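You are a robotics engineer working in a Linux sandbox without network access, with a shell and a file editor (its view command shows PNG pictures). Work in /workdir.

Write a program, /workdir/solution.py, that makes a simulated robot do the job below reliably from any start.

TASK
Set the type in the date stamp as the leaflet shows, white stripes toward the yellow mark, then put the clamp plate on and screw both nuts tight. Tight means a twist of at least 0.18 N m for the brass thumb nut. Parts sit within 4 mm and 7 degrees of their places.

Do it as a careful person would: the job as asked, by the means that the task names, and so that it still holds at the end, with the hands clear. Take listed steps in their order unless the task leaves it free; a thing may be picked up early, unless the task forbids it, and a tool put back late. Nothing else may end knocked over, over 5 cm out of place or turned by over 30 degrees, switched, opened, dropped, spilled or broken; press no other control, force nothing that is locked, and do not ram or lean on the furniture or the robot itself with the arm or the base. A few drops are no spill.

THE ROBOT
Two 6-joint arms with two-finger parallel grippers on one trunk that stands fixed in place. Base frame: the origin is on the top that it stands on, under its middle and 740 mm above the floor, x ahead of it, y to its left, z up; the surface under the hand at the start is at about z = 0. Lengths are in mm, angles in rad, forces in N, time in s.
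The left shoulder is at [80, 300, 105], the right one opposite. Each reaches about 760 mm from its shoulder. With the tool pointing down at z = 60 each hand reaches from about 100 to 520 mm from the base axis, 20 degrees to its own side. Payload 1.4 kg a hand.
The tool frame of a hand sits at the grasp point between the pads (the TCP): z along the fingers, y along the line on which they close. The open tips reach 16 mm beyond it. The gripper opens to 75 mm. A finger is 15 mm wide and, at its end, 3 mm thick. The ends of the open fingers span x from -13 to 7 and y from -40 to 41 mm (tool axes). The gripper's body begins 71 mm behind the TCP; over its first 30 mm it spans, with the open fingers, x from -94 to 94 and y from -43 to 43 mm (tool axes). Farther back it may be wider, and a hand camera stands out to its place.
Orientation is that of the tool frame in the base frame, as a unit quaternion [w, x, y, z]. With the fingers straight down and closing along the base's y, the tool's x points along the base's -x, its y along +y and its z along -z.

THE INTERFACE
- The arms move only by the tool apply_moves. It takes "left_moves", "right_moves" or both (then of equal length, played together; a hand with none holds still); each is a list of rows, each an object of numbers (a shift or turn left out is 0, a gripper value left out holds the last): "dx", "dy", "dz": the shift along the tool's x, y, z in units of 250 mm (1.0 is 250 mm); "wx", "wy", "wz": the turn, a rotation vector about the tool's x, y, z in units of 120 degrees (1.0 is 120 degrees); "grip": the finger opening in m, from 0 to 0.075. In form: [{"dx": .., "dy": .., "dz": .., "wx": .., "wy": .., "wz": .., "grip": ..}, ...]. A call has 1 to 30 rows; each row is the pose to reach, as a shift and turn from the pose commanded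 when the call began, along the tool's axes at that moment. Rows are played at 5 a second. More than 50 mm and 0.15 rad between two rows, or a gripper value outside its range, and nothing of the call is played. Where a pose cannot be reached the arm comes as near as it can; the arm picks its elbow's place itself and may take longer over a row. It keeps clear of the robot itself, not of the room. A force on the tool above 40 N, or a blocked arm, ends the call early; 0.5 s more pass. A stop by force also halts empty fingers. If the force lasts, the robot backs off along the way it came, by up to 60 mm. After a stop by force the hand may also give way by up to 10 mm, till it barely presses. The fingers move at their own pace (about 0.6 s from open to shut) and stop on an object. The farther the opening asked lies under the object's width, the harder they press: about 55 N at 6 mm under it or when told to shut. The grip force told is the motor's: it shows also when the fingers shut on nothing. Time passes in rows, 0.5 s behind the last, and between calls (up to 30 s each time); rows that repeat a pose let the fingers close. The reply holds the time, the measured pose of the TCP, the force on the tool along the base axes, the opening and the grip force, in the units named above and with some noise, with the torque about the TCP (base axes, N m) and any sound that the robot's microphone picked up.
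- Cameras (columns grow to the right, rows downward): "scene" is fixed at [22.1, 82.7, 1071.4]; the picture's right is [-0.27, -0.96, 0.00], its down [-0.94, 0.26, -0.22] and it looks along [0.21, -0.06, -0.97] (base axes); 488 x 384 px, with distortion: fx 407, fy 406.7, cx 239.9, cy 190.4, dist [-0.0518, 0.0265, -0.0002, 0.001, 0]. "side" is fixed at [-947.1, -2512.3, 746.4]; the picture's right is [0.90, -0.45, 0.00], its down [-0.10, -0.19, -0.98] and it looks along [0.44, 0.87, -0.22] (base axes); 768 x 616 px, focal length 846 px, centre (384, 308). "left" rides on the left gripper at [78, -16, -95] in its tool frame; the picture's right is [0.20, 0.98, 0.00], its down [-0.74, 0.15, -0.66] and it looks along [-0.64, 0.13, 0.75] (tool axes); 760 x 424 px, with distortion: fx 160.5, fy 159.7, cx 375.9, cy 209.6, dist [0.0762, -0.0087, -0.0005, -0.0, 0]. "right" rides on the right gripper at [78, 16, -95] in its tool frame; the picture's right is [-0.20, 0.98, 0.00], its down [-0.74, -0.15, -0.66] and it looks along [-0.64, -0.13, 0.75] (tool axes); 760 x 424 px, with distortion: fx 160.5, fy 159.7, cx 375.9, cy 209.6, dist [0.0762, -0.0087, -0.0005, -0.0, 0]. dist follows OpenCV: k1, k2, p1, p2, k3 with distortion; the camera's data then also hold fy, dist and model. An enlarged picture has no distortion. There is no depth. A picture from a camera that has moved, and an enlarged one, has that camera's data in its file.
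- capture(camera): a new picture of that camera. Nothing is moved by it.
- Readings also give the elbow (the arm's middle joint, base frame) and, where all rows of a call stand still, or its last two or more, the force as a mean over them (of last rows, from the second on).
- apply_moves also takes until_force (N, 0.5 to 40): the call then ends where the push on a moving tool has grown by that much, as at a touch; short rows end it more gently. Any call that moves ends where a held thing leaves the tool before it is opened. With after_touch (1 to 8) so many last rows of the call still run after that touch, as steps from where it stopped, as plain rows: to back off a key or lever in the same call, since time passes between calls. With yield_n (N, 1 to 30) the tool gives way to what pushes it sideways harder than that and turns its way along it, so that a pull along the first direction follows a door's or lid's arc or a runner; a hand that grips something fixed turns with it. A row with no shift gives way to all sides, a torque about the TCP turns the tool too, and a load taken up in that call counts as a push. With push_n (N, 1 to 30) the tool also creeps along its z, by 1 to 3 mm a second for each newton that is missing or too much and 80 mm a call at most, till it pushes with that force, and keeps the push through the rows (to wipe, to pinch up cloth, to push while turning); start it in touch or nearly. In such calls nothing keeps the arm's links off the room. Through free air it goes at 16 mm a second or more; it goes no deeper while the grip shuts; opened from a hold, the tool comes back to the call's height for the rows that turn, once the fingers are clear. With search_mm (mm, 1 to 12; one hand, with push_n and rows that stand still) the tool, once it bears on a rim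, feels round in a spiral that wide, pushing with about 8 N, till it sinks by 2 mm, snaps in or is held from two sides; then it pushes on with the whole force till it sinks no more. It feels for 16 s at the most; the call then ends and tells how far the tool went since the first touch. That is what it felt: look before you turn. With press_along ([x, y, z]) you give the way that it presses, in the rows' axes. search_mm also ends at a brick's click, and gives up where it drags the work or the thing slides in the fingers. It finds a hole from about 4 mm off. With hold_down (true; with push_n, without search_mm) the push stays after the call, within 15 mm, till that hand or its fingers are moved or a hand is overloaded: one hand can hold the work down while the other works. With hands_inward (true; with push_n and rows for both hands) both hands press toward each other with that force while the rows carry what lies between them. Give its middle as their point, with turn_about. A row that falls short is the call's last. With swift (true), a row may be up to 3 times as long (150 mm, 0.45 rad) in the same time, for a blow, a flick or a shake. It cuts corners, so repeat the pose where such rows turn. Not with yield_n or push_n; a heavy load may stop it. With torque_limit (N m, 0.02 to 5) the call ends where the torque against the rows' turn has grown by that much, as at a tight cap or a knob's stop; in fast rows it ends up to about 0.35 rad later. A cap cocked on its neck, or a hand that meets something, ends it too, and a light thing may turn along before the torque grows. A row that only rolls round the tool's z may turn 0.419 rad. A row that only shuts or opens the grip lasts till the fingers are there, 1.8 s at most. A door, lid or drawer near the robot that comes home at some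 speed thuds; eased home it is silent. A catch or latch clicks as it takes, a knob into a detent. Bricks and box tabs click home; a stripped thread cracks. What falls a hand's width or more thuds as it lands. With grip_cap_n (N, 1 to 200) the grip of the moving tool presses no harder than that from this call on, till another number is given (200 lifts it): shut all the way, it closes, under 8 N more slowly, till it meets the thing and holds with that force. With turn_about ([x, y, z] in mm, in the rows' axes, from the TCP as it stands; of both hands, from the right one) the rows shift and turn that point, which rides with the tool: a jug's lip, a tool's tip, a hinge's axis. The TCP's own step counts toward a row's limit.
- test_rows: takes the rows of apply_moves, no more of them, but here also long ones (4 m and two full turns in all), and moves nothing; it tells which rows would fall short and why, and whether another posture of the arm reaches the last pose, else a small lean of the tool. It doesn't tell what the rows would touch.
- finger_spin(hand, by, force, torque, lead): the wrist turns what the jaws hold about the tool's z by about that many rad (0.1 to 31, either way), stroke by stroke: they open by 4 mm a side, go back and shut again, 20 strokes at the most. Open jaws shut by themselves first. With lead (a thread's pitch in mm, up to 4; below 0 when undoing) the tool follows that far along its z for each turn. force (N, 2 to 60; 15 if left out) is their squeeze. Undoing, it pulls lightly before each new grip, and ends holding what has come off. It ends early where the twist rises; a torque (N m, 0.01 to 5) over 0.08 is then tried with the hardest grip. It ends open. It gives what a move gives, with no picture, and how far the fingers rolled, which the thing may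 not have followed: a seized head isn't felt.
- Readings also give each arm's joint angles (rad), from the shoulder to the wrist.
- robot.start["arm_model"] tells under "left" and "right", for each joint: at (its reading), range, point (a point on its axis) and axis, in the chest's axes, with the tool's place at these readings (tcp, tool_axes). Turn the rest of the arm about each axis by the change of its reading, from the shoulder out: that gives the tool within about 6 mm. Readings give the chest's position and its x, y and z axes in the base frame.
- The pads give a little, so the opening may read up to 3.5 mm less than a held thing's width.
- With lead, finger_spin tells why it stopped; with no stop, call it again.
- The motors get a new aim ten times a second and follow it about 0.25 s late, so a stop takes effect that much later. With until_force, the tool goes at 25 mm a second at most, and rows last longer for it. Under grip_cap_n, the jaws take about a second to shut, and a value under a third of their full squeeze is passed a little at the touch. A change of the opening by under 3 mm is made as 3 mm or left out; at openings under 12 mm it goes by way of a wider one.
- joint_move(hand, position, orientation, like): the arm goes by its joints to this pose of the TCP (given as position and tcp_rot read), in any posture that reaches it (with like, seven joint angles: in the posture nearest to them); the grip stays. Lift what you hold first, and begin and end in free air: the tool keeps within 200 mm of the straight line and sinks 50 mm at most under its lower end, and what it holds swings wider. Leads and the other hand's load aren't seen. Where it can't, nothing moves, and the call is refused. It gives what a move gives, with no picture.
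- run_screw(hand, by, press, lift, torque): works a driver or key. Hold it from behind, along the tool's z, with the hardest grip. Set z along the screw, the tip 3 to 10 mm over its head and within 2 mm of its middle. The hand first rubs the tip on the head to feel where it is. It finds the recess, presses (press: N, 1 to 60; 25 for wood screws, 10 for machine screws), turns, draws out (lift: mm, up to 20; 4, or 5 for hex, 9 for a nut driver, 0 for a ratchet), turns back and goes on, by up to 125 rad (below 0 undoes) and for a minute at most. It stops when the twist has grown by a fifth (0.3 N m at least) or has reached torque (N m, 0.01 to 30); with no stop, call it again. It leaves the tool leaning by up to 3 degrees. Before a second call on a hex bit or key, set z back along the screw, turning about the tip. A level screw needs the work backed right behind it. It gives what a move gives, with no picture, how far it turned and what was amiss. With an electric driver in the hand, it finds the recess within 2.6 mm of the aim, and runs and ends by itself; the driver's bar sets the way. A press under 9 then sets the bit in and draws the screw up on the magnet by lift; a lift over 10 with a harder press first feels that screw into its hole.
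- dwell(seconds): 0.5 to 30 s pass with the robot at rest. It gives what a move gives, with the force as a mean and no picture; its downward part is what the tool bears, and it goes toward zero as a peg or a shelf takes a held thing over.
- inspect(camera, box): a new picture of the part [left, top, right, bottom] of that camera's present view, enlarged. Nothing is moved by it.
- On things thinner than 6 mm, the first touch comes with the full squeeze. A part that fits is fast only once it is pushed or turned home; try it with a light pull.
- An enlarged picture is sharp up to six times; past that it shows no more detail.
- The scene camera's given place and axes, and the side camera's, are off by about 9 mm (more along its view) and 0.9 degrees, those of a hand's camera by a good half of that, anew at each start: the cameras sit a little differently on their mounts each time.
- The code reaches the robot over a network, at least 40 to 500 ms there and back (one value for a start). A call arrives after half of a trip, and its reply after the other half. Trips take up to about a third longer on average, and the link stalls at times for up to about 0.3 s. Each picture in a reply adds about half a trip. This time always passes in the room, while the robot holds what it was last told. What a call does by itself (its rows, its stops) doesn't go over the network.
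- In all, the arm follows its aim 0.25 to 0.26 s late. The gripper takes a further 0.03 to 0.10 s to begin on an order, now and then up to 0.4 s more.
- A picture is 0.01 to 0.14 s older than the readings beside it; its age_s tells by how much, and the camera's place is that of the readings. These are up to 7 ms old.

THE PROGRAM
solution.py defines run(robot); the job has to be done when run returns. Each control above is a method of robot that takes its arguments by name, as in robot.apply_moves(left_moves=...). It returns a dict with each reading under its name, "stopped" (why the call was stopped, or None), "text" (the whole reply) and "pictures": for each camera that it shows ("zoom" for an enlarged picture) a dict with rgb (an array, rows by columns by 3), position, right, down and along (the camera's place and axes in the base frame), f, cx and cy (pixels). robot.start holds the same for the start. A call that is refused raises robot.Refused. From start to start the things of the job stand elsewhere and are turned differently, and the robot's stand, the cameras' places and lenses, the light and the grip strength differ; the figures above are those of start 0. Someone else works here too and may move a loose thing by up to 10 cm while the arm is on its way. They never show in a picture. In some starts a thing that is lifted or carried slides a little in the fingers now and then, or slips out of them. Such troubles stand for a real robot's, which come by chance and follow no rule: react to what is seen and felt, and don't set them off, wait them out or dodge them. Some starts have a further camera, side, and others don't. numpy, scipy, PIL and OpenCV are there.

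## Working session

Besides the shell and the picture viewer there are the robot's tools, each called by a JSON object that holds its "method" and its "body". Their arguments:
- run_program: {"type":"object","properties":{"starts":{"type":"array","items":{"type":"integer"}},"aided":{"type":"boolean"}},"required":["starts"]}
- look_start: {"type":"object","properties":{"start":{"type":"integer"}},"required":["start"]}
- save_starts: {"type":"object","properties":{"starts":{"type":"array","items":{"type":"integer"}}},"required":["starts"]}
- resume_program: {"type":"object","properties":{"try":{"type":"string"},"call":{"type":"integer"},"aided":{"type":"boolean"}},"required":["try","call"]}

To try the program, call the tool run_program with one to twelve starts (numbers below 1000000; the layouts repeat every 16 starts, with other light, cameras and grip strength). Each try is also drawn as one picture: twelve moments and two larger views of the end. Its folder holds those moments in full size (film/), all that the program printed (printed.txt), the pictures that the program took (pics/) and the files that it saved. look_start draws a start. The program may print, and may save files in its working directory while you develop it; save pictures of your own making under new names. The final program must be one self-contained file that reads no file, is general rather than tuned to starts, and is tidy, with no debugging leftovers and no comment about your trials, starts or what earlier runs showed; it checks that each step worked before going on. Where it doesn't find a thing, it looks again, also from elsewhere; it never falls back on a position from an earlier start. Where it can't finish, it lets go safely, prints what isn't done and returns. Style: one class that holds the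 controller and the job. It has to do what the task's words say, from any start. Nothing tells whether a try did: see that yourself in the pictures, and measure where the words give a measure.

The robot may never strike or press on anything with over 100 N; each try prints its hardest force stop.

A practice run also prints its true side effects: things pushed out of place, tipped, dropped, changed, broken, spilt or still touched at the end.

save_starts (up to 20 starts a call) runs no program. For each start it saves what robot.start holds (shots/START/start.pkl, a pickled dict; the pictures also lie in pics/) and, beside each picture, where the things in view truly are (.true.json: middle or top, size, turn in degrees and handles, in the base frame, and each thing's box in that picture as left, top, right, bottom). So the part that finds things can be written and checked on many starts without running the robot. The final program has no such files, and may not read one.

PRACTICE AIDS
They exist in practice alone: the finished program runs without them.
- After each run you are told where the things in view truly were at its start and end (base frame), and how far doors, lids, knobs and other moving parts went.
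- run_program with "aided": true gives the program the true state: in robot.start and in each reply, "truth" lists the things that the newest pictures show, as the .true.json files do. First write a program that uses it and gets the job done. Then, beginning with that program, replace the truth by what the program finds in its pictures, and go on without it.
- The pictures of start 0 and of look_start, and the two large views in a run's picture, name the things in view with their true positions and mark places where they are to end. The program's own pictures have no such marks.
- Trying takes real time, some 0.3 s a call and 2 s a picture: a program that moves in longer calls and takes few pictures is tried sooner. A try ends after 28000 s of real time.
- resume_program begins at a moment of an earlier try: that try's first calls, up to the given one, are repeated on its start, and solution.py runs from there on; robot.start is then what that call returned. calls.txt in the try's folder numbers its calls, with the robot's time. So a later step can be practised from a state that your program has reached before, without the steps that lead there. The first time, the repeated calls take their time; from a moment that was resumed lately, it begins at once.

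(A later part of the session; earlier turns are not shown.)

```bash
cd /workdir; cat src/c_move.py
```

```text
    # ---------------------------------------------------------------------- keeping clear

    def room(self, centres, radii, spare=()):
        """How far groups of spheres stay from the fixtures and the parts, beyond the margins."""
        obstacles = [(planes, 3) for planes, _ in self.body] + list(self.fixtures.values())
        for part in self.parts:
            if part.known and part not in spare and part.parent not in self.arms:
                to_part = inv(self.where(part))
                obstacles += [(planes @ to_part, 2.0) for planes in part.shape.solids]
        return outside(obstacles, centres, radii)

    def partner(self, arm):
        return self.arms[arm is self.arms[0]]

    def own_clearance(self, arm, postures, gap, alone=False):
        """The room between an arm and the rest of the robot, which judges that by its readings."""
        centres, radii = self.spheres(arm, postures - arm.offset, gap)
        hand = np.flatnonzero(radii[:-13] > 10)
        room = apart(centres[..., hand, :], radii[hand], centres[..., -7:, :], radii[-7:] + GUARDS)
        centres, radii = centres[..., :-2, :], radii[:-2]
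        other = self.partner(arm)
        others, other_radii = self.spheres(other, other.reading, other.gap)
        large = np.flatnonzero(other_radii > 10)[-2 if alone else 0:]
        guards = np.maximum(np.pad(GUARDS, (len(other_radii) - 7, 0)), 22)
        room = np.minimum(room, apart(centres, radii, others[large], (other_radii + guards)[large]))
        room = np.minimum(room, outside(self.body, centres, radii))
        for posture, excess in arm.refusals:
            room = room - excess * np.exp(-np.square(postures - posture).sum(-1) / 0.3)
        return room

    def clearance(self, arm, postures, gap, spare=(), loaded=True, alone=False):
        """The room round an arm and its load; `alone` supposes the other arm to make way."""
        room = self.own_clearance(arm, postures, gap, alone)
        centres, radii = self.spheres(arm, postures, gap)
        upper_arm = (centres[..., -7:, :], radii[-7:])
        centres, radii = centres[..., :-2, :], radii[:-2]
        if loaded and arm.held is not None:
            tools = arm_frames(arm.base, postures)[-1]
            points = carry(tools @ arm.held.local, arm.held.shape.point[::6])
            small = np.ones(points.shape[-2])
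            other = self.partner(arm)
            others, other_radii = self.spheres(other, self.posture(other), other.gap)
            for spheres in (upper_arm, (others[-2 * alone:], other_radii[-2 * alone:] + 8)):
                room = np.minimum(room, apart(points, 4 * small, *spheres))
            centres, radii = np.concatenate([centres, points], -2), np.r_[radii, small]
        floor = 0 if all(part.known for part in self.parts) else 35
        room = np.minimum(room, (centres[..., 2] - radii).min(-1) - floor)
        return np.minimum(room, self.room(centres, radii, spare))

    @staticmethod
    def leeway(arm, postures):
        """How far postures are from the joints' limits; negative where there is no posture."""
        readings = postures - arm.offset
        return np.nan_to_num(np.minimum(readings - arm.lowest, arm.highest - readings).min(-1), nan=-1)

    @staticmethod
    def subdivide(arm, postures, shift, turn):
        """Postures along a path that is straight in the joints, in steps no larger than given."""
        result = [postures[0]]
        for first, second in zip(postures, postures[1:]):
            tools = arm_frames(arm.base, np.linspace(first, second, 17))[-1]
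            shifts = norm(np.diff(tools[:, :3, 3], axis=0), axis=1) / shift
            turns = norm(np.diff(tools[:, :3, :3], axis=0), axis=(1, 2)) / 2 ** 0.5 / turn
            way = np.r_[0, np.cumsum(np.maximum(shifts, turns) + 1e-6)]
            shares = np.interp(np.linspace(0, way[-1], int(way[-1]) + 2)[1:], way, np.linspace(0, 1, 17))
            result += list(first + shares[:, None] * (second - first))
        return np.array(result)

    def route(self, arm, goal, gap):
        """Postures that lead to the goal with room to spare; None if no way is found."""
        ends = np.array([self.posture(arm), goal])
        rooms = self.clearance(arm, ends, gap)
        places = arm_frames(arm.base, ends)[-1][:, :3, 3]
        lifts = np.array([(0, -0.5 / reach, -0.5 / 280, 0.3 / 280, 0, 0)
                          for reach in norm((places - arm.base[:3, 3])[:, :2], axis=1)])
        heights = [(0, 0), (0, 30), (30, 0), (30, 30), (60, 60), (100, 100)]
        best = Record(cost=np.inf)
        for trial in range(600):
            scatter = self.random.normal(size=(4, 6)) * (0.3, 0.3, 0.3, 0.2, 0.2, 0.6)
            if trial < 40 or trial % 4 == 0:
                plain = trial < len(heights)
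                height = heights[trial] if plain else self.random.uniform(0, 120, 2)
                stops = np.linspace(*(ends + lifts * np.reshape(height, (2, 1))), 4)
                stops[1:3] += (scatter[0] + scatter[1:3] / 2) * (0 if plain else min(trial / 40, 2))
            else:
                stops = best.stops + scatter * self.random.uniform(size=(4, 1)) ** 3
            stops = np.clip(stops, np.minimum(arm.lowest + arm.offset + 0.03, ends.min(0)),
                            np.maximum(arm.highest + arm.offset - 0.03, ends.max(0)))
            postures = self.subdivide(arm, [ends[0], *stops, goal], 12, 0.08)
            distances = norm(arm_frames(arm.base, postures)[-1][:, :3, 3] - places[:, None], axis=2)
            needed, wished = (np.minimum((rooms[:, None] + rate * distances).min(0), most) - 2
                              for rate, most in ((0.03, 6), (0.15, 14)))
            room = self.clearance(arm, postures, gap)
            lack = np.maximum(needed - room, 0).sum()
            cost = 100 + lack if lack else (wished - room).max()
            if cost < best.cost:
                best = Record(cost=cost, stops=stops)
            if best.cost < trial / 10:
                break
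        return self.corners([ends[0], *best.stops, goal]) if best.cost < 100 else None

    @staticmethod
    def corners(path):
        """A path from its second posture on, with a halt at each bend so that the arm doesn't cut it."""
        path = [path[0], *(b for a, b in zip(path, path[1:]) if norm(b - a) > 1e-6)]
        bends = [b for a, b, c in zip(path, path[1:], path[2:]) if unit(b - a) @ unit(c - b) < 0.999]
        return [*np.repeat(np.reshape(bends, (-1, 6)), 2, 0), path[-1]]

    # ----------------------------------------------------------------------------- moving

    def call(self, control, **arguments):
        """Use a control of the robot and take in its readings."""
        try:
            reply = getattr(self.robot, control)(**arguments)
        except self.robot.Refused as refusal:
            raise RuntimeError(f"{control} was refused: {refusal}") from refusal
        for arm in self.arms:
            self.read(arm, reply)
        return reply

    def play(self, arm, commands, gap=None, **options):
        """Command these joint readings, one a row; tells whether no torque limit ended the move."""
        twisting = "torque_limit" in options
        for first in range(0, len(commands), 22):
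            path = np.array([arm.command, *commands[first:first + 22]])
            tools = arm_frames(arm.base, path)[-1]
            steps = np.array([between(tools[0], tool) for tool in tools[1:]])
            steps /= np.repeat([250, np.radians(120)], 3)
            rows = [dict(zip(("dx", "dy", "dz", "wx", "wy", "wz"), step)) for step in steps.tolist()]
            if gap is not None:
                rows[0]["grip"] = min(float(gap), 75) / 1000
            reply = self.call("apply_moves", **{arm.name + "_moves": rows}, **options)
            arm.command = path[-1]
            if (reply["stopped"] or "out of reach" in reply["text"]
                    or abs(arm.reading - arm.command).max() > (0.3 if twisting else 0.09)):
                arm.command, arm.astray = arm.reading, True
                if "would meet" in reply["text"]:
                    self.shy_away(arm, path)
                elif twisting:
                    return False
                raise RuntimeError(f"the {arm.name} arm stopped short")
        return True

    def shy_away(self, arm, path):
        """The robot wouldn't come closer to itself: note the place, and go back a little."""
        here = self.posture(arm)
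        arm.refusals.append((here, max(self.own_clearance(arm, here, arm.gap), 0) + 5))
        self.regain(arm, path[max(norm(path - arm.reading, axis=1).argmin() - 2, 0)])

    def follow(self, arm, postures, gap=None, pace=38, free=True, **options):
        """Move through true postures. Each joint's command leads by what friction holds it back."""
        path = np.array([arm.reading, *(np.array(postures) - arm.offset - arm.drift)])
        extreme = turning = arm.reading
        commands = [arm.command]
        for aim in self.subdivide(arm, path, pace, 0.125)[1:]:
            ahead = (aim - extreme) * (2 * arm.rising - 1)
            turns = ahead < -0.003
            arm.rising = arm.rising ^ turns
            turning = np.where(turns, extreme, turning)
            extreme = np.where(turns | (ahead > 0), aim, extreme)
            commands.append(aim - arm.lag[arm.rising, range(6)])
        arrived = self.play(arm, self.subdivide(arm, commands, 47, 0.142)[1:], gap, **options)
        if free and abs(arm.reading - aim).max() < 0.025:
            surprise = np.where(abs(aim - turning) > 0.006, arm.reading - aim, 0)
            arm.lag += 0.1 * surprise
            arm.lag[arm.rising, range(6)] += 0.15 * surprise
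        return arrived

    def settle(self, arm, target, tolerance=0.7):
        """Nudge the joints that fall short of a pose nearby: they stick and slip."""
        for _ in range(4):
            miss = between(self.where(arm), target)
            if norm(miss * (1, 1, 0.3, 30, 30, 60)) < tolerance:
                return
            need = self.reach(arm, target) - self.posture(arm)
            back = need * (2 * arm.rising - 1) < 0
            turns = back & (abs(need) > 0.0025)
            arm.rising = arm.rising ^ turns
            lead = np.where(turns, -0.7 * arm.lag[arm.rising, range(6)], arm.command - arm.reading)
            self.play(arm, [arm.reading + lead + need * (turns | ~back)])

    def reach(self, arm, tool):
        posture = arm_joints(arm.base, tool)
        if self.leeway(arm, posture).min() < 0.004:
            raise RuntimeError(f"a pose is out of the {arm.name} arm's reach")
        return posture

    def glide(self, arm, target, gap=None, pace=10, free=True):
        """Move the tool along a straight line."""
        here = self.where(arm)
        step = between(here, target)
        count = int(max(norm(step[:3]) / pace, norm(step[3:]) / 0.1)) + 1
        tools = np.array([moved(here, step * k / count) for k in range(1, count + 1)])
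        self.follow(arm, self.reach(arm, tools), gap, 1.2 * pace, free)

    def rise(self, arm, height):
        """Lift the tool straight up; where its reach ends, the shoulder does the rest."""
        heights = np.linspace(0, height, int(height / 12) + 2)
        postures = [self.posture(arm)]
        for step in heights[1:]:
            posture = arm_joints(arm.base, pose(step * Z) @ self.where(arm))
            if self.leeway(arm, posture) < 0.01:
                distance = norm((self.where(arm) - arm.base)[:2, 3])
                posture = postures[-1] - heights[1] / distance * np.eye(6)[1]
            postures.append(posture)
        self.follow(arm, postures[1:], pace=15, free=False)

    def grip(self, arm, gap):
        self.play(arm, [arm.command], gap)

    def regain(self, arm, readings=None):
        """After a stop the commanded pose isn't known; a move by the joints sets it anew."""
        if arm.astray:
            tool = arm_frames(arm.base, arm.reading if readings is None else readings)[-1]
            self.call("joint_move", hand=arm.name, position=tool[:3, 3].tolist(), like=list(arm.angles),
                      orientation=np.roll(Rotation.from_matrix(tool[:3, :3]).as_quat(), 1).tolist())
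            arm.command, arm.astray = arm_joints(arm.base, tool), False

    def make_way(self, arm, postures):
        """Move the other arm off if it is near these postures."""
        other = self.partner(arm)
        centres, radii = self.spheres(other, self.posture(other), other.gap)
        if apart(*self.spheres(arm, np.array(postures), 75), centres[:-2], radii[:-2]).min() < 50:
            self.park(other, away_from=postures)

    def travel(self, arm, goal, gap=None):
        """Go to a posture, round all that is in the way; the other arm makes way if it has to."""
        self.regain(arm)
        width = max(arm.gap, gap or 0)
        self.make_way(arm, [goal])
        path = self.route(arm, goal, width)
        if path is None:
            self.park(self.partner(arm), away_from=self.subdivide(arm, [self.posture(arm), goal], 80, 1))
            path = self.route(arm, goal, width)
        if path is None:
            raise RuntimeError(f"no way is free for the {arm.name} arm")
        self.follow(arm, path, gap)

    def park(self, arm, swing=0.0, away_from=()):
        """Fold an arm up, swung about that far inward, and clear of these postures of the other."""
        self.regain(arm)
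        other = self.partner(arm)
        swings = np.outer(np.linspace(-1.5, 1.5, 21), np.eye(6)[0])
        postures = np.vstack([FOLDED + swings, RAISED + swings])
        merit = (5 * np.minimum(self.clearance(arm, postures, 75), 20)
                 - 15 * abs(postures[:, 0] + arm.side * swing) + 25 * postures[:, 2])
        centres, radii = self.spheres(arm, postures, 75)
        for posture in away_from:
            distance = apart(centres[:, :-2], radii[:-2], *self.spheres(other, posture, 75))
            merit += 2 * np.minimum(distance, 60) / len(away_from)
        for goal in postures[np.argsort(-merit)[:4]]:
            if norm(goal - self.posture(arm)) < 0.1:
                return
            path = self.route(arm, goal, arm.gap)
            if path is not None:
                self.follow(arm, path)
                return

    # --------------------------------------------------------------------------- planning

    def grasp_costs(self, arm, part, places, grasps, seating=False):
        """What it costs to have each grasp on a part at each place, and at which of its twins."""
        twins = part.shape.twins
        tools = (places[:, None] @ twins)[:, :, None] @ np.array([grasp.tool for grasp in grasps])
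        away = tools.copy()
        away[..., :3, 3] += 42 * (Z if seating else -tools[..., :3, 2])
        postures = arm_joints(arm.base, np.array([tools, away]))
        slack = 0.02 if part.parent is arm else 0
        leeway = self.leeway(arm, postures).min(0) + slack
        tilt = np.arccos(np.clip(-tools[..., 2, 2], -1, 1))
        costs = np.full(tilt.shape, np.inf)
        widths = np.array([grasp.width for grasp in grasps])
        spare = [part, self.holder, self.plate] if seating and part not in self.blocks else [part]
        for width in set(widths):
            fit = (leeway > 0.04) & (tilt < 1.1) & (widths == width)
            if fit.any():
                room = self.clearance(arm, postures[:, fit], width + 8, spare, False, True).min(0) + 100 * slack
                costs[fit] = np.where(room > 0, 0.6 * np.exp(-room / 5) + 0.2 * (width > widths[0]), np.inf)
        if seating and part in self.nuts:
            costs += 0.4 * np.maximum(7 - np.isfinite(costs).sum(1, keepdims=True), 0)
        costs += (8 if seating else 0.8) * tilt ** 2 + 0.4 * np.exp(-np.maximum(leeway, 0) / 0.12)
        for name, failure in part.failures:
            near = norm((tools - failure)[..., :3, :] * (60, 60, 60, 1), axis=(-1, -2)) < 15
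            costs += 0.7 * near * (name == arm.name)
        return costs.min(1), costs.argmin(1)

    def relay_places(self, part, rests):
        """Poses on free stretches of the table where a part can be set down to be taken anew."""
        shape = part.shape
        spots = box(np.arange(-60, 640, 30), np.arange(-560, 560, 30), [15])
        spots = spots[(np.c_[spots, np.ones(len(spots))] @ self.table.T).max(1) < -25]
        merit = np.minimum(self.room(spots[:, None], np.zeros(1), [part]), shape.radius + 40)
        for arm in self.arms:
            merit -= 0.08 * np.maximum(abs(norm((spots - arm.base[:3, 3])[:, :2], axis=1) - 320) - 80, 0)
        merit -= 0.03 * norm(spots - self.where(part)[:3, 3], axis=1)
        turns = spins(12)[:, None] @ np.array(rests)
        places = []
        for _ in range(9):
            spot = spots[merit.argmax()]
            merit[norm(spots - spot, axis=1) < 80] = -np.inf
            places += list(pose(spot * (1, 1, 0)) @ turns.reshape(-1, 4, 4))
        points = carry(np.array(places), shape.point[::4])
        inside = (points @ self.table[:, :3].T + self.table[:, 3]).max((1, 2)) < 0
        return np.array(places)[inside & (self.room(points, np.zeros(points.shape[1]), [part]) > 10)]

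    def free_seats(self, part):
        """The poses on the holder that a part may take."""
        return [seat for seat in part.places
                if not any(other is not part and other.parent is self.holder and other.known
                           and other.shape.colour == part.shape.colour
                           and norm((other.local - seat)[:3, 3]) < 8 for other in self.parts)]

    def twisted(self, part, angle):
        place = self.where(part)
        centre = carry(place, [part.shape.centre])[0]
        return pose(centre, angle * Z) @ pose(-centre) @ place

    def plan(self, part):
        """The next move toward a part's seat: an arm and a grasp or, once it is held, where it goes."""
        seats = self.free_seats(part)
        goals = self.where(self.holder) @ np.array(seats)
        grasps = part.shape.grasps
        holding = part.parent in self.arms
        # A block that stands free turns with the closing pads, so it may be taken a little askew.
        twists = np.array([0, -0.2, 0.2, -0.4, 0.4] if part in self.blocks and part.parent is None else [0])
        for rests in ([], part.shape.rests[:1], part.shape.rests):
            places = self.relay_places(part, rests) if rests else goals[:0]

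            def table(arm, grasps):
                return [np.vstack(pair) for pair in zip(self.grasp_costs(arm, part, goals, grasps, True),
                                                        self.grasp_costs(arm, part, places, grasps))]

            costs = np.hstack([table(arm, grasps)[0] for arm in self.arms])
            value = np.r_[np.zeros(len(goals)), np.full(len(places), np.inf)]
            for _ in range(4):
                onward = (costs + value[:, None]).min(0) + 1
                value[len(goals):] = (costs + onward).min(1)[len(goals):]
            if holding:
                own, twins = table(part.parent, [Record(tool=inv(part.local), width=part.parent.gap)])
                total, twins = own[:, 0] + value + 1, twins[:, 0]
            else:
                starts = np.array([self.twisted(part, twist) for twist in twists])
                own, twins = np.concatenate([self.grasp_costs(arm, part, starts, grasps)
                                             for arm in self.arms], -1)
                total, twins = (own + onward + 4 * abs(twists)[:, None]).ravel(), twins.ravel()
            best = total.argmin()
            if total[best] < (np.inf if rests else 2.4):
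                twin = part.shape.twins[int(twins[best])]
                if holding:
                    return Record(seated=best < len(goals), place=[*seats, *places][best] @ twin)
                grasp = grasps[best % len(grasps)]
                twist, arm = divmod(best // len(grasps), 2)
                return Record(arm=self.arms[arm], width=grasp.width,
                              tool=inv(self.where(part)) @ starts[twist] @ twin @ grasp.tool)
        return None

    def viewpoint(self, arms, parts, weights):
        """An arm and a posture from which its camera sees many of the parts, and their marks."""
        places = np.array([self.where(part) for part in parts])
        targets = np.array([carry(place, [part.shape.centre])[0] for place, part in zip(places, parts)])
        best = Record(merit=-np.inf)
        for arm in arms:
            postures = self.random.uniform((-1.7, -0.7, -0.9, 0, -0.5, -1.9), (1.7, 1.1, 1.0, 1.5, 0.5, 1.9), (9000, 6))
            tools = arm_frames(arm.base, postures)[-1]
            keep = (abs(tools[:, 2, 3] - 150) < 55) & (tools[:, 2, 2] < -0.75) & (self.leeway(arm, postures) > 0.06)
            postures, tools = postures[keep], tools[keep]
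            cameras = tools @ self.cameras[arm.name].local
            seen = carry(inv(cameras), targets)
            distance = norm(seen, axis=2)
            across, down = np.moveaxis(seen[..., :2] / np.maximum(seen[..., 2:], 1), -1, 0)
            visible = (abs(across) < 1.2) & (down > -0.85) & (down < -0.25) & (distance < 420)
            eyes = np.moveaxis(carry(inv(places), cameras[:, :3, 3]), 0, 1)
            worth = np.where([part.shape.mark is not None for part in parts],
                             np.clip(abs(eyes[..., 1]) / distance ** 2 * 800 - 0.8, 0.1, 1), 0.5)
            merit = (visible * worth) @ weights - 0.15 * norm(postures - self.posture(arm), axis=1)
            merit[self.clearance(arm, postures, 75, alone=True) < 25] = -np.inf
            k = merit.argmax()
            if merit[k] > best.merit:
                best = Record(merit=merit[k], arm=arm, posture=postures[k],
                              parts=[parts[i] for i in np.argsort(-worth[k] * weights) if visible[k, i]])
        if best.merit == -np.inf:
            raise RuntimeError("there is no place to look from")
        return best
```

```bash
cd /workdir; sed -n 280,422p src/b_see.py
```

```text
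    def edge_scores(self, view, outline, reach):
        """Along each outline point's normal: how clear an edge is at each pixel, and its exact place."""
        steps = np.arange(-reach - 3, reach + 4)
        normal = outline.normal[:, None, None]
        grid = (outline.pixel[:, None, None] + normal * steps[:, None, None]
                + normal[..., ::-1] * [1, -1] * np.array([[-2], [0], [2]]))
        profile = self.sample(view.rgb, grid).mean(2)
        drop = (profile[:, :-4] + profile[:, 1:-3] - profile[:, 3:-1] - profile[:, 4:]) / (2 * view.level)
        inside = tints(profile[:, :-6], view.level)
        strength = np.zeros(drop.shape[:2])
        allowed = np.ones((len(drop), 2 * reach + 1), bool)
        for kind, (mix, clear, _) in EDGE_KINDS.items():
            rows = outline.kind == kind
            strength[rows] = (drop[rows] @ mix if mix else norm(drop[rows], axis=2)) / clear
            if kind == "rim":
                strength[rows] = np.hypot(strength[rows], drop[rows] @ (-0.9, 0, 1.1) / 0.05)
            if kind in inside:
                allowed[rows] = inside[kind][rows]
        before, here, after = strength[:, :-2], strength[:, 1:-1], strength[:, 2:]
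        peak = allowed & (here >= before) & (here > after) & (here > 0.35)
        exact = steps[3:-3] + 0.5 * (before - after) / np.minimum(before - 2 * here + after, -1e-9)
        return np.where(peak, here / (here + 0.7), 0).astype(np.float32), np.where(peak, exact, 0)

    def rough_fit(self, part, view, seen, spread):
        """Search the likely poses for the one whose outline meets most edges."""
        outline = self.outline(part, view, seen)
        if len(outline.pixel) < 12:
            return seen
        wander = np.sqrt(((outline.slope @ spread) * outline.slope).sum(1).mean())
        reach = int(np.clip(4 * wander + 4, 8, 110))
        scores = self.edge_scores(view, outline, reach)[0]
        weight = 60 * outline.weight / outline.weight.sum()
        mean, cover, firmness = np.zeros(6), 1.5 * spread, inv(spread)
        for blur in np.geomspace(max(wander / 2.5, 1.5), 1.2, 8):
            table = np.minimum(cv2.GaussianBlur(scores, (0, 1), blur) * 2.5 * blur, 0.8)
            steps = mean + self.random.normal(size=(700, 6)) @ np.linalg.cholesky(cover).T
            columns = np.clip(np.rint(steps @ outline.slope.T).astype(int) + reach, 0, 2 * reach)
            merit = table[np.arange(len(table)), columns] @ weight - (steps @ firmness * steps).sum(1) / 4
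            best = steps[np.argsort(-merit)[:30]]
            mean, cover = best[:10].mean(0), 1.3 * np.cov(best.T) + 0.05 * cover
        return moved(seen, mean)

    def fit(self, part, view, expected, spread):
        """Fit a part's outline to a picture, near the pose expected; None if it doesn't show."""
        spread = spread + np.diag(np.repeat([0.3, 0.003], 3) ** 2)
        seen, firmness = self.rough_fit(part, view, expected, spread), inv(spread)
        for tolerance in (4, 2.5, 1.5, 1):
            outline = self.outline(part, view, seen)
            if outline.weight.sum() < 8:
                return None
            scores, places = self.edge_scores(view, outline, 12)
            width = tolerance * np.hypot(0.7, 0.2 * outline.scale)
            best = (scores / (1 + (places / width[:, None] / 1.5) ** 4)).argmax(1)
            score, miss = (table[np.arange(len(best)), best] for table in (scores, places))
            trust = (score > 0) * outline.weight / (0.3 ** 2 + (0.15 * outline.scale) ** 2)
            trust *= min(1, 20 / outline.weight.sum())
            step = np.zeros(6)
            for _ in range(3):
                error = miss - outline.slope @ step
                weighted = outline.slope.T * trust / (1 + (error / width) ** 2) ** 2
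                information = weighted @ outline.slope
                step = np.linalg.solve(information + firmness,
                                       weighted @ miss - firmness @ between(expected, seen))
            seen = moved(seen, step)
        error = miss - outline.slope @ step
        offset = between(expected, seen)
        good = (score > 0) & (abs(error) < 1.5 * width)
        support = np.average(good, weights=outline.weight)
        return Record(seen=seen, information=information, pull=weighted @ error, outline=outline,
                      share=outline.share, support=support, good=good,
                      surprise=offset @ firmness @ offset)

    @staticmethod
    def convincing(fit):
        return fit is not None and fit.support > 0.62 and fit.share > 0.12 and fit.surprise < 30

    def track(self, part, view):
        """Refine a part's pose from a picture; tells whether it is where it was thought to be."""
        seen, _, spread = self.expectation(part, view.camera)
        fit = self.fit(part, view, seen, spread)
        if not self.convincing(fit):
            return False
        self.absorb(part, view.camera, fit)
        self.read_mark(part, view)
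        return True

    def read_mark(self, part, view):
        """See on which long side the stripe or yellow mark is, and count that side as -y."""
        mark, place = part.shape.mark, self.where(part)
        if mark is None:
            return
        seen = inv(self.where(view.camera)) @ place
        eye = inv(seen)[:3, 3]
        side = np.sign(eye[1])
        heights = [mark.plain, *(mark.z + mark.height * np.linspace(-0.75, 0.75, 7))]
        points = np.array([box(np.linspace(-mark.half, mark.half, 15), [side * mark.y], [z]) for z in heights])
        pixels = self.pixels(view, carry(seen, points))
        clear = ~self.hidden(part, view.camera, carry(place, points).reshape(-1, 3)).reshape(points.shape[:2])
        clear = (clear & (pixels > 2).all(2) & (pixels < view.size - 3).all(2)).all(0)
        if abs(eye[1]) < mark.y or clear.sum() < 7:
            return
        lengthwise = unit(pixels[-1, -1] - pixels[-1, 0])
        thickness = abs((pixels[-2, 7] - pixels[2, 7]) @ (lengthwise[::-1] * [1, -1]))
        lines = np.median(np.log(self.sample(view.rgb, pixels[:, clear]) + 8) @ mark.mix, axis=1)
        contrast = lines[1:].max() - lines[0]
        if contrast > 0.5 and thickness > 3:
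            part.facing -= 2 * side
        elif contrast < 0.2 and thickness > 6 and abs(unit(eye)[1]) > 0.3:
            part.facing += side
        if part.facing < 0 and part.parent not in self.arms:
            part.facing *= -1
            self.relabel(part, pose(turn=np.pi * Z))

    def blobs(self, view, colour):
        """Patches of a colour that are about as large as a block or a nut and lie near the table."""
        mask = tints(view.rgb, view.level)[colour].astype(np.uint8)
        eye = self.where(view.camera)[:3, 3]
        join = 2 * int(1.5 * view.f / norm(eye - self.ground(view, view.size / 2, 12)) + 1) + 1
        mask = cv2.morphologyEx(mask, cv2.MORPH_CLOSE, np.ones((join, join), np.uint8))
        found = []
        for contour in cv2.findContours(mask, cv2.RETR_EXTERNAL, cv2.CHAIN_APPROX_SIMPLE)[0]:
            rim = cv2.convexHull(contour)[:, 0].astype(float)
            middle = (rim.min(0) + rim.max(0)) / 2
            spot = self.ground(view, middle, 12)
            scale = view.f / carry(inv(self.where(view.camera)), [spot])[0, 2]
            area = (cv2.contourArea(contour) + cv2.arcLength(contour, True) / 2) / scale ** 2
            in_reach = min(norm((spot - arm.base[:3, 3])[:2]) for arm in self.arms) < 830 and spot[0] > -130
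            printed = entry(self.fixtures["leaflet"][0], eye, spot[None], -8)[0] < 1
            if 70 < area < 6000 and in_reach and not printed:
                found.append(Record(rim=rim, middle=middle, spot=spot, scale=scale))
        return found

    def guesses(self, view, blob, parts):
        """Which of these parts, resting how, would look like the blob: (misfit, part, pose), best first."""
        fan = ring(1, 0)[:, :2]
        extent = (blob.rim @ fan.T).max(0) + 0.5
        to_camera = inv(self.where(view.camera))
        result = []
        for part in parts:
            shape = part.shape
            for rest in shape.rests:
                places = spins(48) @ rest
                height = carry(rest, [shape.centre])[0, 2]
```

```bash
cd /workdir; cat src/d_job.py
```

```text
    # --------------------------------------------------------------------------- surveying

    def missing(self):
        return [part for part in self.parts if not part.known]

    def search(self):
        """Look for the missing parts from above and from the hands, moving the arms between looks."""
        swings = [(), (0, 0), (1.1, -0.5), (-0.5, 1.1)]
        for attempt in range(32):
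            if attempt < len(swings) or attempt % 4 == 0:
                choice = swings[attempt] if attempt < len(swings) else self.random.uniform(-0.8, 1.3, 2)
                for arm, swing in zip(self.arms, choice):
                    self.park(arm, swing)
                names = ["scene"] + [arm.name for arm in self.arms] * (attempt > 1)
            else:
                names = [self.roam(self.arms[attempt % 2])]
            for name in names:
                self.discover(name)
                if not self.missing():
                    return
        raise LookupError("not found: " + ", ".join(part.name for part in self.missing()))

    def roam(self, arm):
        """Point a hand's camera at some stretch of the table; gives the camera's name."""
        spots = arm.base[:3, 3] * (1, 1, 0) + self.random.uniform((0, -350, 0), (550, 350, 0), (12, 3))
        probes = [Record(parent=None, local=pose(spot), shape=self.nuts[0].shape) for spot in spots]
        try:
            self.travel(arm, self.viewpoint([arm], probes, np.ones(len(probes))).posture)
        except RuntimeError:
            self.recover(arm)
        return arm.name

    def unread(self, parts):
        """The parts of which it isn't known yet which way their mark faces."""
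        return [part for part in parts if part.shape.mark and part.facing < 1 + (part is self.holder)]

    def visit(self, arms, parts, gap=None, count=4):
        """Look at some parts from the side with a hand's camera, the unread ones above all."""
        unread = self.unread(parts)
        stand = self.viewpoint(arms, parts, np.array([1 if part in unread else 0.25 for part in parts]))
        self.travel(stand.arm, stand.posture, gap)
        if gap is not None:
            stand.arm.checked += self.find_fingertips(stand.arm)
            self.register(stand.arm.name)
        chosen = [part for k, part in enumerate(stand.parts) if part in unread or k < count]
        for part in sorted(chosen, key=lambda part: part.shape.radius > 50):
            self.look(stand.arm.name, part)
        return stand.arm

    def calibrate(self, arm):
        """Learn how a hand's camera sits and how its joints read, from a few looks round."""
        arm.checked = 0
        for _ in range(5):
            if arm.checked < 2:
                self.visit([arm], self.loose(), (75, 20)[arm.checked])
        self.park(arm)

    def survey(self):
        """Find everything, and learn the errors of cameras and joints by looking from several sides."""
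        if self.find_leaflet(self.photo("scene")) < 0.68:
            for arm in self.arms:
                self.regain(arm)
                self.follow(arm, [FOLDED - 0.8 * arm.side * np.eye(6)[0]])
            self.find_leaflet(self.photo("scene"))
        self.map_room()
        self.search()
        self.map_room()
        for arm in self.arms:
            self.calibrate(arm)
        self.map_room()

    def locate(self, part):
        """Make sure that it is known where all parts are, and how this one and the holder face."""
        for attempt in range(7):
            if self.missing():
                self.search()
            unread = self.unread([part, self.holder])
            if not unread:
                return
            self.visit(self.arms, self.unread(self.loose()) if attempt == 0 else unread, count=0)
            if attempt % 3 == 2:
                for lost in self.unread([part, self.holder]):
                    lost.known = False
        raise RuntimeError(f"can't tell which way the {unread[0].name} faces")

    # --------------------------------------------------------------------------- handling

    def approach(self, part, grasp, gap):
        """Bring the open hand to where it stands back from a part, and follow the part by sight."""
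        arm, back = grasp.arm, pose(-42 * Z)
        for _ in range(3):
            self.travel(arm, self.reach(arm, self.where(part) @ grasp.tool @ back), gap)
            offset = between(self.where(arm), self.sight(arm, part) @ grasp.tool @ back)
            if norm(offset[3:]) > 0.5 or norm(offset[:3]) > 25:
                raise RuntimeError(f"the {part.name} has been moved")
            if norm(offset[:2]) < 6 and norm(offset[3:]) < 0.1:
                break

    def sight(self, arm, part):
        """A part's pose after one more look at it."""
        if not self.look(arm.name, part):
            part.known = False
            raise RuntimeError(f"the {part.name} isn't where it was")
        if self.unread([part]):
            raise RuntimeError(f"the {part.name} has been moved")
        return self.where(part)

    def pick(self, part, grasp):
        """Take a part with the planned grasp and lift it."""
        arm, target = grasp.arm, self.where(part) @ grasp.tool
        part.failures.append((arm.name, target))
        goal = self.reach(arm, target)
        gaps = grasp.width + np.array([16, 12, 8])
        rooms = [self.clearance(arm, goal, gap, [part], alone=True) for gap in gaps]
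        gap = gaps[np.argmax(np.minimum(rooms, min(max(rooms), 1) - 1e-3))]
        if self.where(self.partner(arm))[2, 3] < 130:
            self.park(self.partner(arm))
        self.make_way(arm, [goal])
        self.approach(part, grasp, gap)
        self.glide(arm, self.where(part) @ grasp.tool @ pose(-27 * Z), pace=8)
        target = self.sight(arm, part) @ grasp.tool
        if norm(between(self.where(arm), target)[:2]) > 12:
            raise RuntimeError(f"the {part.name} has been moved")
        if self.clearance(arm, self.reach(arm, target), gap - 2, [part]) < -2:
            raise RuntimeError(f"there is no room to take the {part.name}")
        self.settle(arm, target @ pose(-26 * Z), (gap - grasp.width) / 6)
        self.glide(arm, target @ pose(-9 * Z), pace=14)
        self.glide(arm, target, pace=5)
        self.settle(arm, target, 2.5)
        self.grip(arm, 0)
        if not -4.5 < arm.gap - grasp.width < 2.5:
            self.grip(arm, gap)
            self.loosen(part, (4, 4, 0, 0, 0, 0.2))
            part.upset = True
            raise RuntimeError(f"the {part.name} wasn't gripped as planned")
        self.take_hold(arm, part)
        self.glide(arm, pose(6 * Z) @ target @ pose(-2 * Z), pace=5, free=False)
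        self.glide(arm, pose(4 * Z) @ target @ pose(-38 * Z), pace=16)
        self.check_hold(arm)
        part.failures.pop()

    def take_hold(self, arm, part):
        """The pads centre what they grip and turn it square to the closing line."""
        local = inv(self.where(arm)) @ self.where(part)
        closing = local[1, :3]
        axis = unit(closing * (1, 1, 0)) if part in self.nuts else np.rint(closing)
        centre = carry(local, [part.shape.centre])[0] * (1, 0, 1)
        local = pose(centre) @ pose(turn=np.cross(local[:3, :3] @ axis, Y)) @ pose(-local[:3, 3]) @ local
        self.attach(part, arm, self.where(arm) @ local @ pose(-part.shape.centre), (1.5, 0.5, 1.5, 0.01, 0.03, 0.01))
        arm.held, arm.width = part, arm.gap

    def check_hold(self, arm):
        """See how the part sits in the fingers now: it may have slid."""
        part = arm.held
        if arm.gap > arm.width - 4:
            view = self.close_up(arm.name, part)
            for slide in (0.5, 4):
                self.loosen(part, slide * np.array([1, 0.1, 1, 0.003, 0.03, 0.003]))
                if self.track(part, view):
                    return view
        raise RuntimeError(f"the {part.name} isn't in the fingers as it should be")

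    def release(self, arm, parent, place, deviations, gap):
        self.grip(arm, gap)
        self.attach(arm.held, parent, place, deviations)
        arm.held = None

    def set_down(self, arm, place):
        """Put the held part on the table."""
        part = arm.held
        self.travel(arm, self.reach(arm, pose(4 * Z) @ place @ inv(part.local) @ pose(-38 * Z)))
        self.check_hold(arm)
        target = place @ inv(part.local)
        self.glide(arm, pose(3 * Z) @ target @ pose(-5 * Z), pace=14)
        self.glide(arm, pose(-0.7 * Z) @ target, pace=4, free=False)
        self.release(arm, None, place, (2, 2, 0.4, 0.004, 0.004, 0.04), arm.width + 13)
        self.glide(arm, target @ pose(-42 * Z), pace=14)

    def lay_aside(self, arm):
        """Put the held part on a free stretch of the table, upright or else tilted as it is held."""
        part = arm.held
        tilted = self.where(part).copy()
        tilted[:3, 3] = 0
        tilted[2, 3] = part.shape.rounding - carry(tilted, part.shape.corners)[:, 2].min()
        for rest in (SAME, tilted, pose(12 * Z) @ tilted):
            places = self.relay_places(part, [rest])
            costs, twins = self.grasp_costs(arm, part, places, [Record(tool=inv(part.local), width=arm.gap)])
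            if np.isfinite(costs).any():
                self.set_down(arm, places[costs.argmin()] @ part.shape.twins[twins[costs.argmin(), 0]])
                if rest is not SAME:
                    self.lose(part)
                return
        raise RuntimeError(f"there is no place to put the {part.name} down")

    def lose(self, part):
        """Note that a part has to be searched for, and may have tumbled."""
        part.known, part.parent, part.upset = False, None, True
        if part is self.plate:
            part.shape = plate_shape()

    def drag(self, part):
        """Where no grasp is to be had, press the shut fingertips on a part and draw it to a better place."""
        place = self.where(part)
        shifts = np.array([pose(shift) for shift in np.vstack([ring(45, 0, 16), ring(80, 0, 16)])])
        costs = np.min([self.grasp_costs(arm, part, shifts @ place, part.shape.grasps)[0].min(1)
                        for arm in self.arms], 0)
        for way in (shifts, (shifts + SAME) / 2):
            points = carry(way @ place, part.shape.point[::4])
            costs[self.room(points, np.zeros(points.shape[1]), [part]) < 2] = np.inf
        top = carry(place, [part.shape.centre])[0] * (1, 1, 2)
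        ways = itertools.product(np.radians([0, 25, 40, 48, 54, 60]), self.arms, (0, 1.6, -1.6), (0, 0.3, -0.3))
        for lean, arm, roll, veer in ways:
            outward = np.arctan2(*(top - arm.base[:3, 3])[1::-1])
            tool = pose(top, (outward + veer) * Z) @ pose(turn=-lean * Y) @ DOWN @ pose(-17 * Z, roll * Z)
            for k in np.argsort(costs)[:min(np.isfinite(costs).sum(), 3)]:
                tools = np.array([pose(30 * Z) @ tool, tool, shifts[k] @ tool, pose(30 * Z) @ shifts[k] @ tool])
                postures = arm_joints(arm.base, tools)
                if (self.leeway(arm, postures).min() > 0.05
                        and self.clearance(arm, postures, 0, [part], alone=True).min() > 2):
                    self.travel(arm, postures[0], 0)
                    pressed = pose((self.sight(arm, part) - place)[:3, 3] - 5 * Z) @ tool
                    self.glide(arm, pose(9 * Z) @ pressed, pace=6)
                    self.settle(arm, pose(9 * Z) @ pressed, 1.2)
                    self.glide(arm, pressed, pace=3, free=False)
                    self.glide(arm, shifts[k] @ pressed, pace=5, free=False)
                    self.rise(arm, 45)
                    part.known = False
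                    return
        raise RuntimeError(f"no way to handle the {part.name} was found")

    def look_at_holder(self, arm, insist=True):
        seen = self.follow_holder(arm.name, 0.3) or self.follow_holder(arm.name, 2)
        if insist and not seen:
            self.holder.known = False
            raise RuntimeError("the holder isn't where it was")
        return seen

    def miss(self, part, seat):
        """How a part lies off its seat: shift and turn along the holder's axes."""
        offset = between(self.where(self.holder) @ seat, self.where(part))
        return np.r_[seat[:3, :3] @ offset[:3], seat[:3, :3] @ offset[3:]]

    def over(self, arm, seat, x=0, y=0, z=0, yaw=0):
        """The tool's pose with the held part that far off its seat, along the holder's axes."""
        return self.where(self.holder) @ pose((x, y, z)) @ seat @ pose(turn=yaw * Z) @ inv(arm.held.local)

    def hover(self, arm, seat, offsets):
        """Bring the held part to the first of these offsets from its seat where the holder shows."""
        offsets = np.array([*offsets, (0, 0, 42)])
        postures = arm_joints(arm.base, np.array([self.over(arm, seat, *offset) for offset in offsets]))
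        usable = [k for k, posture in enumerate(postures) if self.leeway(arm, posture) > 0.015
                  and self.clearance(arm, posture, arm.gap, alone=True) > -2]
        for k in usable:
            self.travel(arm, postures[k])
            if self.look_at_holder(arm, insist=k == usable[-1]):
                self.check_hold(arm)
                return offsets[k]
        raise RuntimeError(f"there is no room to bring the {arm.held.name} over its place")

    def lower(self, arm, seat, heights, sweeps):
        """Lower the held part by stages; where it rests on an edge, rub it to and fro till it sinks."""
        for height in heights:
            self.glide(arm, self.over(arm, seat, z=height), pace=3, free=False)
            for sweep in [*sweeps, None]:
                miss = self.miss(arm.held, seat)
                if miss[2] < max(height, 0) + 2.2:
                    break
                if sweep is None:
                    return False
                x, y, yaw = np.array(sweep) * np.copysign(1, -miss[[0, 1, 5]] @ sweep)
                tools = [self.over(arm, seat, k * x, k * y, height, k * yaw) for k in (0, 1, -1, 0)]
                self.follow(arm, self.reach(arm, np.array(tools)), pace=1.5, free=False)
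        return True

    def leave_on_holder(self, arm, seat, gap):
        part = arm.held
        play = (1, 0.5, 1, 0.02, 0.02, 0.02) if part in self.blocks else (0.4, 0.4, 0.4, 0.002, 0.002, 0.004)
        self.release(arm, self.holder, self.where(self.holder) @ seat, play, gap)
        self.rise(arm, 40)
        self.look_at_holder(arm)
        if part is not self.plate:
            self.look(arm.name, part)

    def insert_block(self, arm, seat):
        """Bring a block down beside its neighbour, move it up to it, and lower it into the slot."""
        outward = 7 * np.sign(seat[0, 3] - self.blocks[0].places[0][0, 3])
        depth = HOLDER_TOP - SLOT_FLOOR
        self.hover(arm, seat, [(outward, 0, 44), (outward, 0, 38)])
        self.glide(arm, self.over(arm, seat, x=outward, z=26), pace=8)
        if self.miss(arm.held, seat)[2] < 30:
            self.glide(arm, self.over(arm, seat, z=depth + 3), pace=4)
            self.look_at_holder(arm)
            self.settle(arm, self.over(arm, seat, z=depth + 3))
            if self.lower(arm, seat, (depth - 5.5, -1), [(0, 5, 0), (4, 0, 0), (0, 7, 0.04)]):
                return self.leave_on_holder(arm, seat, arm.width + 10)
        raise RuntimeError(f"the {arm.held.name} doesn't go into its slot")

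    def fit_plate(self, arm, seat):
        """The plate hides the holder, so it comes in from the side that leaves the camera a view."""
        aside = arm.side * np.sign((seat @ inv(arm.held.local))[1, 1])
        aside = self.hover(arm, seat, [(0, y * aside, 44) for y in (40, -50, 60, -65, 25, -35)])[1]
        self.glide(arm, self.over(arm, seat, y=aside / 5, z=33), pace=8)
        self.look(arm.name, self.holder)
        self.glide(arm, self.over(arm, seat, z=29), pace=3)
        self.settle(arm, self.over(arm, seat, z=29), 0.5)
        sweeps = [(0, 3, 0), (3, 0, 0), (0, 0, 0.025), (0, 6, 0), (6, 0, 0)]
        if not self.lower(arm, seat, (18, 11, -1), sweeps):
            raise RuntimeError("the clamp plate doesn't go down over the type and the studs")
        self.plate.shape = plate_shape(seated=True)
        self.leave_on_holder(arm, seat, 72)

    def widest_stroke(self, arms, place, grasps):
        """An arm, and its tool's poses on a nut at this place, that turn it far clockwise in one go."""
        best = Record(merit=0)
        spare = [self.holder, self.plate, *self.nuts]
        for arm, grasp in itertools.product(arms, grasps):
            tools = inv(spins(52)) @ grasp
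            postures = arm_joints(arm.base, np.array([SAME, pose(36 * Z)])[:, None] @ place @ tools)
            free = self.leeway(arm, postures) > 0.07
            if free.any():
                free[free] = self.clearance(arm, postures[free], 38, spare, loaded=False, alone=True) > 3
            lengths = [np.argmin(np.roll(free[0], -first)) for first in range(52)] * free[1]
            first = np.argmax(lengths)
            merit = lengths[first] * grasp[2, 2] ** 8
            if merit > best.merit:
                best = Record(merit=merit, arm=arm, tools=np.roll(tools, -first, 0)[:lengths[first]])
        if best.merit == 0 or len(best.tools) < 6:
            raise RuntimeError("there is no room to turn a nut")
        self.make_way(best.arm, arm_joints(best.arm.base, place @ best.tools[::5]))
        return best.arm, best.tools

    def turn_nut(self, arm, nut, tools, press):
        """One stroke, with a light push, in small steps once the nut bears; tells whether it is tight."""
        place = self.where(nut) if nut.parent is self.holder else self.where(arm) @ inv(tools[0])
        sinking = np.array([pose(-(press + THREAD_PITCH * k / 52) * Z) for k in range(len(tools))])
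        postures = self.subdivide(arm, self.reach(arm, sinking @ place @ tools), 50, 0.045)
        done = 0
        for _ in postures:
            careful = nut.small_steps > 0
            last = min(done + (1 if careful else 42), len(postures) - 1)
            if last == done:
                break
            if self.follow(arm, postures[last:done:-3][::-1], free=False, torque_limit=1 if careful else 0.25):
                gain = arm.twist - np.median(nut.idle_twists)
                if gain > NUT_TWIST:
                    return True
                done, nut.small_steps = last, 8 if gain > 0.15 else nut.small_steps - 1
                if nut.small_steps < 0:
                    nut.idle_twists.append(arm.twist)
            elif careful:
                raise RuntimeError(f"the {arm.name} arm was stopped while turning {nut.name}")
            else:
                done, nut.small_steps = norm(postures - self.posture(arm), axis=1).argmin(), 8
        return False

    def start_nut(self, arm, seat):
        """Set a nut on its stud and give it a first turn; a light pull shows that the thread took."""
        nut = arm.held
        place = self.where(self.holder) @ pose(THREAD_LENGTH * Z) @ seat
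        tools = self.widest_stroke([arm], place, [inv(nut.local)])[1]
        seat = seat @ tools[0] @ nut.local
        stud = Record(name="stud", parent=self.holder, local=pose(seat[:3, 3] * (1, 1, 0)), state=None,
                      known=True, shape=stud_shape())
        back = -(seat @ inv(nut.local))[:3, 2]
        offset = self.hover(arm, seat, [44 * back])
        if not self.look(arm.name, stud):
            raise RuntimeError("the stud isn't where it should be")
        self.glide(arm, self.over(arm, seat, *0.8 * offset), pace=6)
        self.look(arm.name, stud)
        self.glide(arm, self.over(arm, seat, z=13), pace=4)
        self.settle(arm, self.over(arm, seat, z=13), 0.5)
        self.lower(arm, seat, [THREAD_LENGTH - 1], [(0, 3, 0), (3, 0, 0)])
        nut.idle_twists, nut.small_steps = [0.1], 0
        self.turn_nut(arm, nut, tools[:27], 1.5)
        low = self.where(arm)
        self.rise(arm, 6)
        if self.where(arm)[2, 3] > low[2, 3] + 3.5:
            raise RuntimeError(f"{nut.name} didn't take the thread")
        self.glide(arm, low, pace=3, free=False)
        self.leave_on_holder(arm, pose((THREAD_LENGTH - 0.5) * Z) @ seat, 38)

    def look_at_nut(self, arm, nut):
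        self.loosen(self.holder, (0.7, 0.7, 0, 0, 0, 0.007))
        self.loosen(nut, (0, 0, 0.4, 0, 0, 0))
        if not self.look(arm.name, nut):
            raise RuntimeError(f"{nut.name} isn't seen on its stud")

    def tighten(self, nut):
        """Turn a nut down stroke by stroke until it bears on the plate with the twist asked."""
        arm, tools = self.widest_stroke(self.arms, self.where(nut),
                                        [pose(Z) @ grasp.tool for grasp in nut.shape.grasps])
        self.travel(arm, self.reach(arm, pose(36 * Z) @ self.where(nut) @ tools[0]), 38)
        self.look_at_holder(arm)
        self.look_at_nut(arm, nut)
        self.glide(arm, self.where(nut) @ tools[0], pace=6)
        for _ in range(8 * 52 // (len(tools) - 1)):
            self.grip(arm, 0)
            if not 22 < arm.gap < 28:
                raise RuntimeError(f"{nut.name} wasn't gripped as planned")
            tight = self.turn_nut(arm, nut, tools, 0.5)
            self.grip(arm, 38)
            self.regain(arm)
            done = np.argmin([norm(between(self.where(arm), self.where(nut) @ tool)[3:]) for tool in tools])
            nut.local = pose(-THREAD_PITCH * done / 52 * Z) @ nut.local
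            if tight:
                break
            self.follow(arm, self.reach(arm, self.where(nut) @ tools[done::-1]))
            self.look_at_nut(arm, nut)
        self.rise(arm, 36)
        self.look_at_holder(arm)
        self.look_at_nut(arm, nut)
        if not tight or nut.local[2, 3] > HOLDER_TOP + PLATE_THICKNESS + 2.5:
            raise RuntimeError(f"{nut.name} doesn't come down tight on the plate")
        self.tight.append(nut)

    def done(self, part):
        if part in self.nuts:
            return part in self.tight
        if not part.known or part.parent is not self.holder:
            return False
        misses = [self.miss(part, part.places[0] @ twin) for twin in part.shape.twins]
        return any(norm(miss[:3]) < 3.3 and norm(miss[3:]) < 0.1 for miss in misses)

    def recover(self, arm):
        """After a mishap: get clear, and find out whether the hand still holds its part."""
        if arm.held is not None and arm.gap < arm.width - 4:
            self.lose(arm.held)
            arm.held = None
        if arm.held is None and 3 < arm.gap < 66 and self.where(arm)[2, 3] < 85:
            self.grip(arm, arm.gap + 6)
        if self.where(arm)[2, 3] < 85:
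            self.rise(arm, 90 - self.where(arm)[2, 3])
        self.regain(arm)

    def install(self, part):
        """Bring a part to its seat on the holder, whatever it takes."""
        troubles = 0
        for _ in range(20):
            try:
                if troubles:
                    for arm in self.arms:
                        self.recover(arm)
                if self.done(part):
                    return
                if part in self.nuts and part.parent is self.holder:
                    self.tighten(part)
                    continue
                self.locate(part)
                move, arm = self.plan(part), part.parent
                if move is None and arm in self.arms:
                    self.lay_aside(arm)
                elif move is None:
                    self.drag(part)
                elif arm not in self.arms:
                    self.pick(part, move)
                elif not move.seated:
                    self.set_down(arm, move.place)
                else:
                    part.failures.append((arm.name, self.over(arm, move.place)))
                    (self.insert_block if part in self.blocks else
                     self.fit_plate if part is self.plate else self.start_nut)(arm, move.place)
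            except RuntimeError as trouble:
                print(f"Trouble: {trouble}.")
                troubles += 1
                if troubles > 8:
                    break
        raise RuntimeError(f"the {part.name} isn't in its place")

    def set_type(self):
        """Set all blocks, and see that each still stands in its place before the plate covers them."""
        for _ in range(3):
            for block in self.blocks:
                self.install(block)
            verdicts = dict.fromkeys(range(len(self.blocks)))
            for _ in range(3):
                unseen = [k for k, verdict in verdicts.items() if not verdict]
                if unseen:
                    stand = self.viewpoint(self.arms, [self.blocks[k] for k in unseen], np.ones(len(unseen)))
                    self.travel(stand.arm, stand.posture)
                    if self.follow_holder(stand.arm.name, 0.3):
                        view = self.close_up(stand.arm.name, self.holder)
                        verdicts.update({k: verdict for k in unseen
                                         if (verdict := self.fills(self.blocks[k], view)) is not None})
            for k, verdict in verdicts.items():
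                if verdict is not None and not verdict:
                    self.lose(self.blocks[k])
            if all(self.done(block) for block in self.blocks):
                return
        raise RuntimeError("the type doesn't stay in its place")

    def withdraw(self, arm):
        """Put down what the hand still holds, and fold the arm away."""
        self.recover(arm)
        if arm.held is not None:
            self.lay_aside(arm)
        self.park(arm)

    def run(self):
        try:
            self.survey()
            self.set_type()
            for part in (self.plate, *self.nuts):
                self.install(part)
        except (RuntimeError, LookupError) as trouble:
            print(f"Giving up: {trouble}.")
        for arm in self.arms:
            try:
                self.withdraw(arm)
            except RuntimeError as trouble:
                print(f"The {arm.name} arm isn't folded away: {trouble}.")
        left = [part.name for part in self.parts[1:] if not self.done(part)]
        print("Not done: " + ", ".join(left) + "." if left else "The type is set and both nuts are tight.")


def run(robot):
    DateStampJob(robot).run()
```

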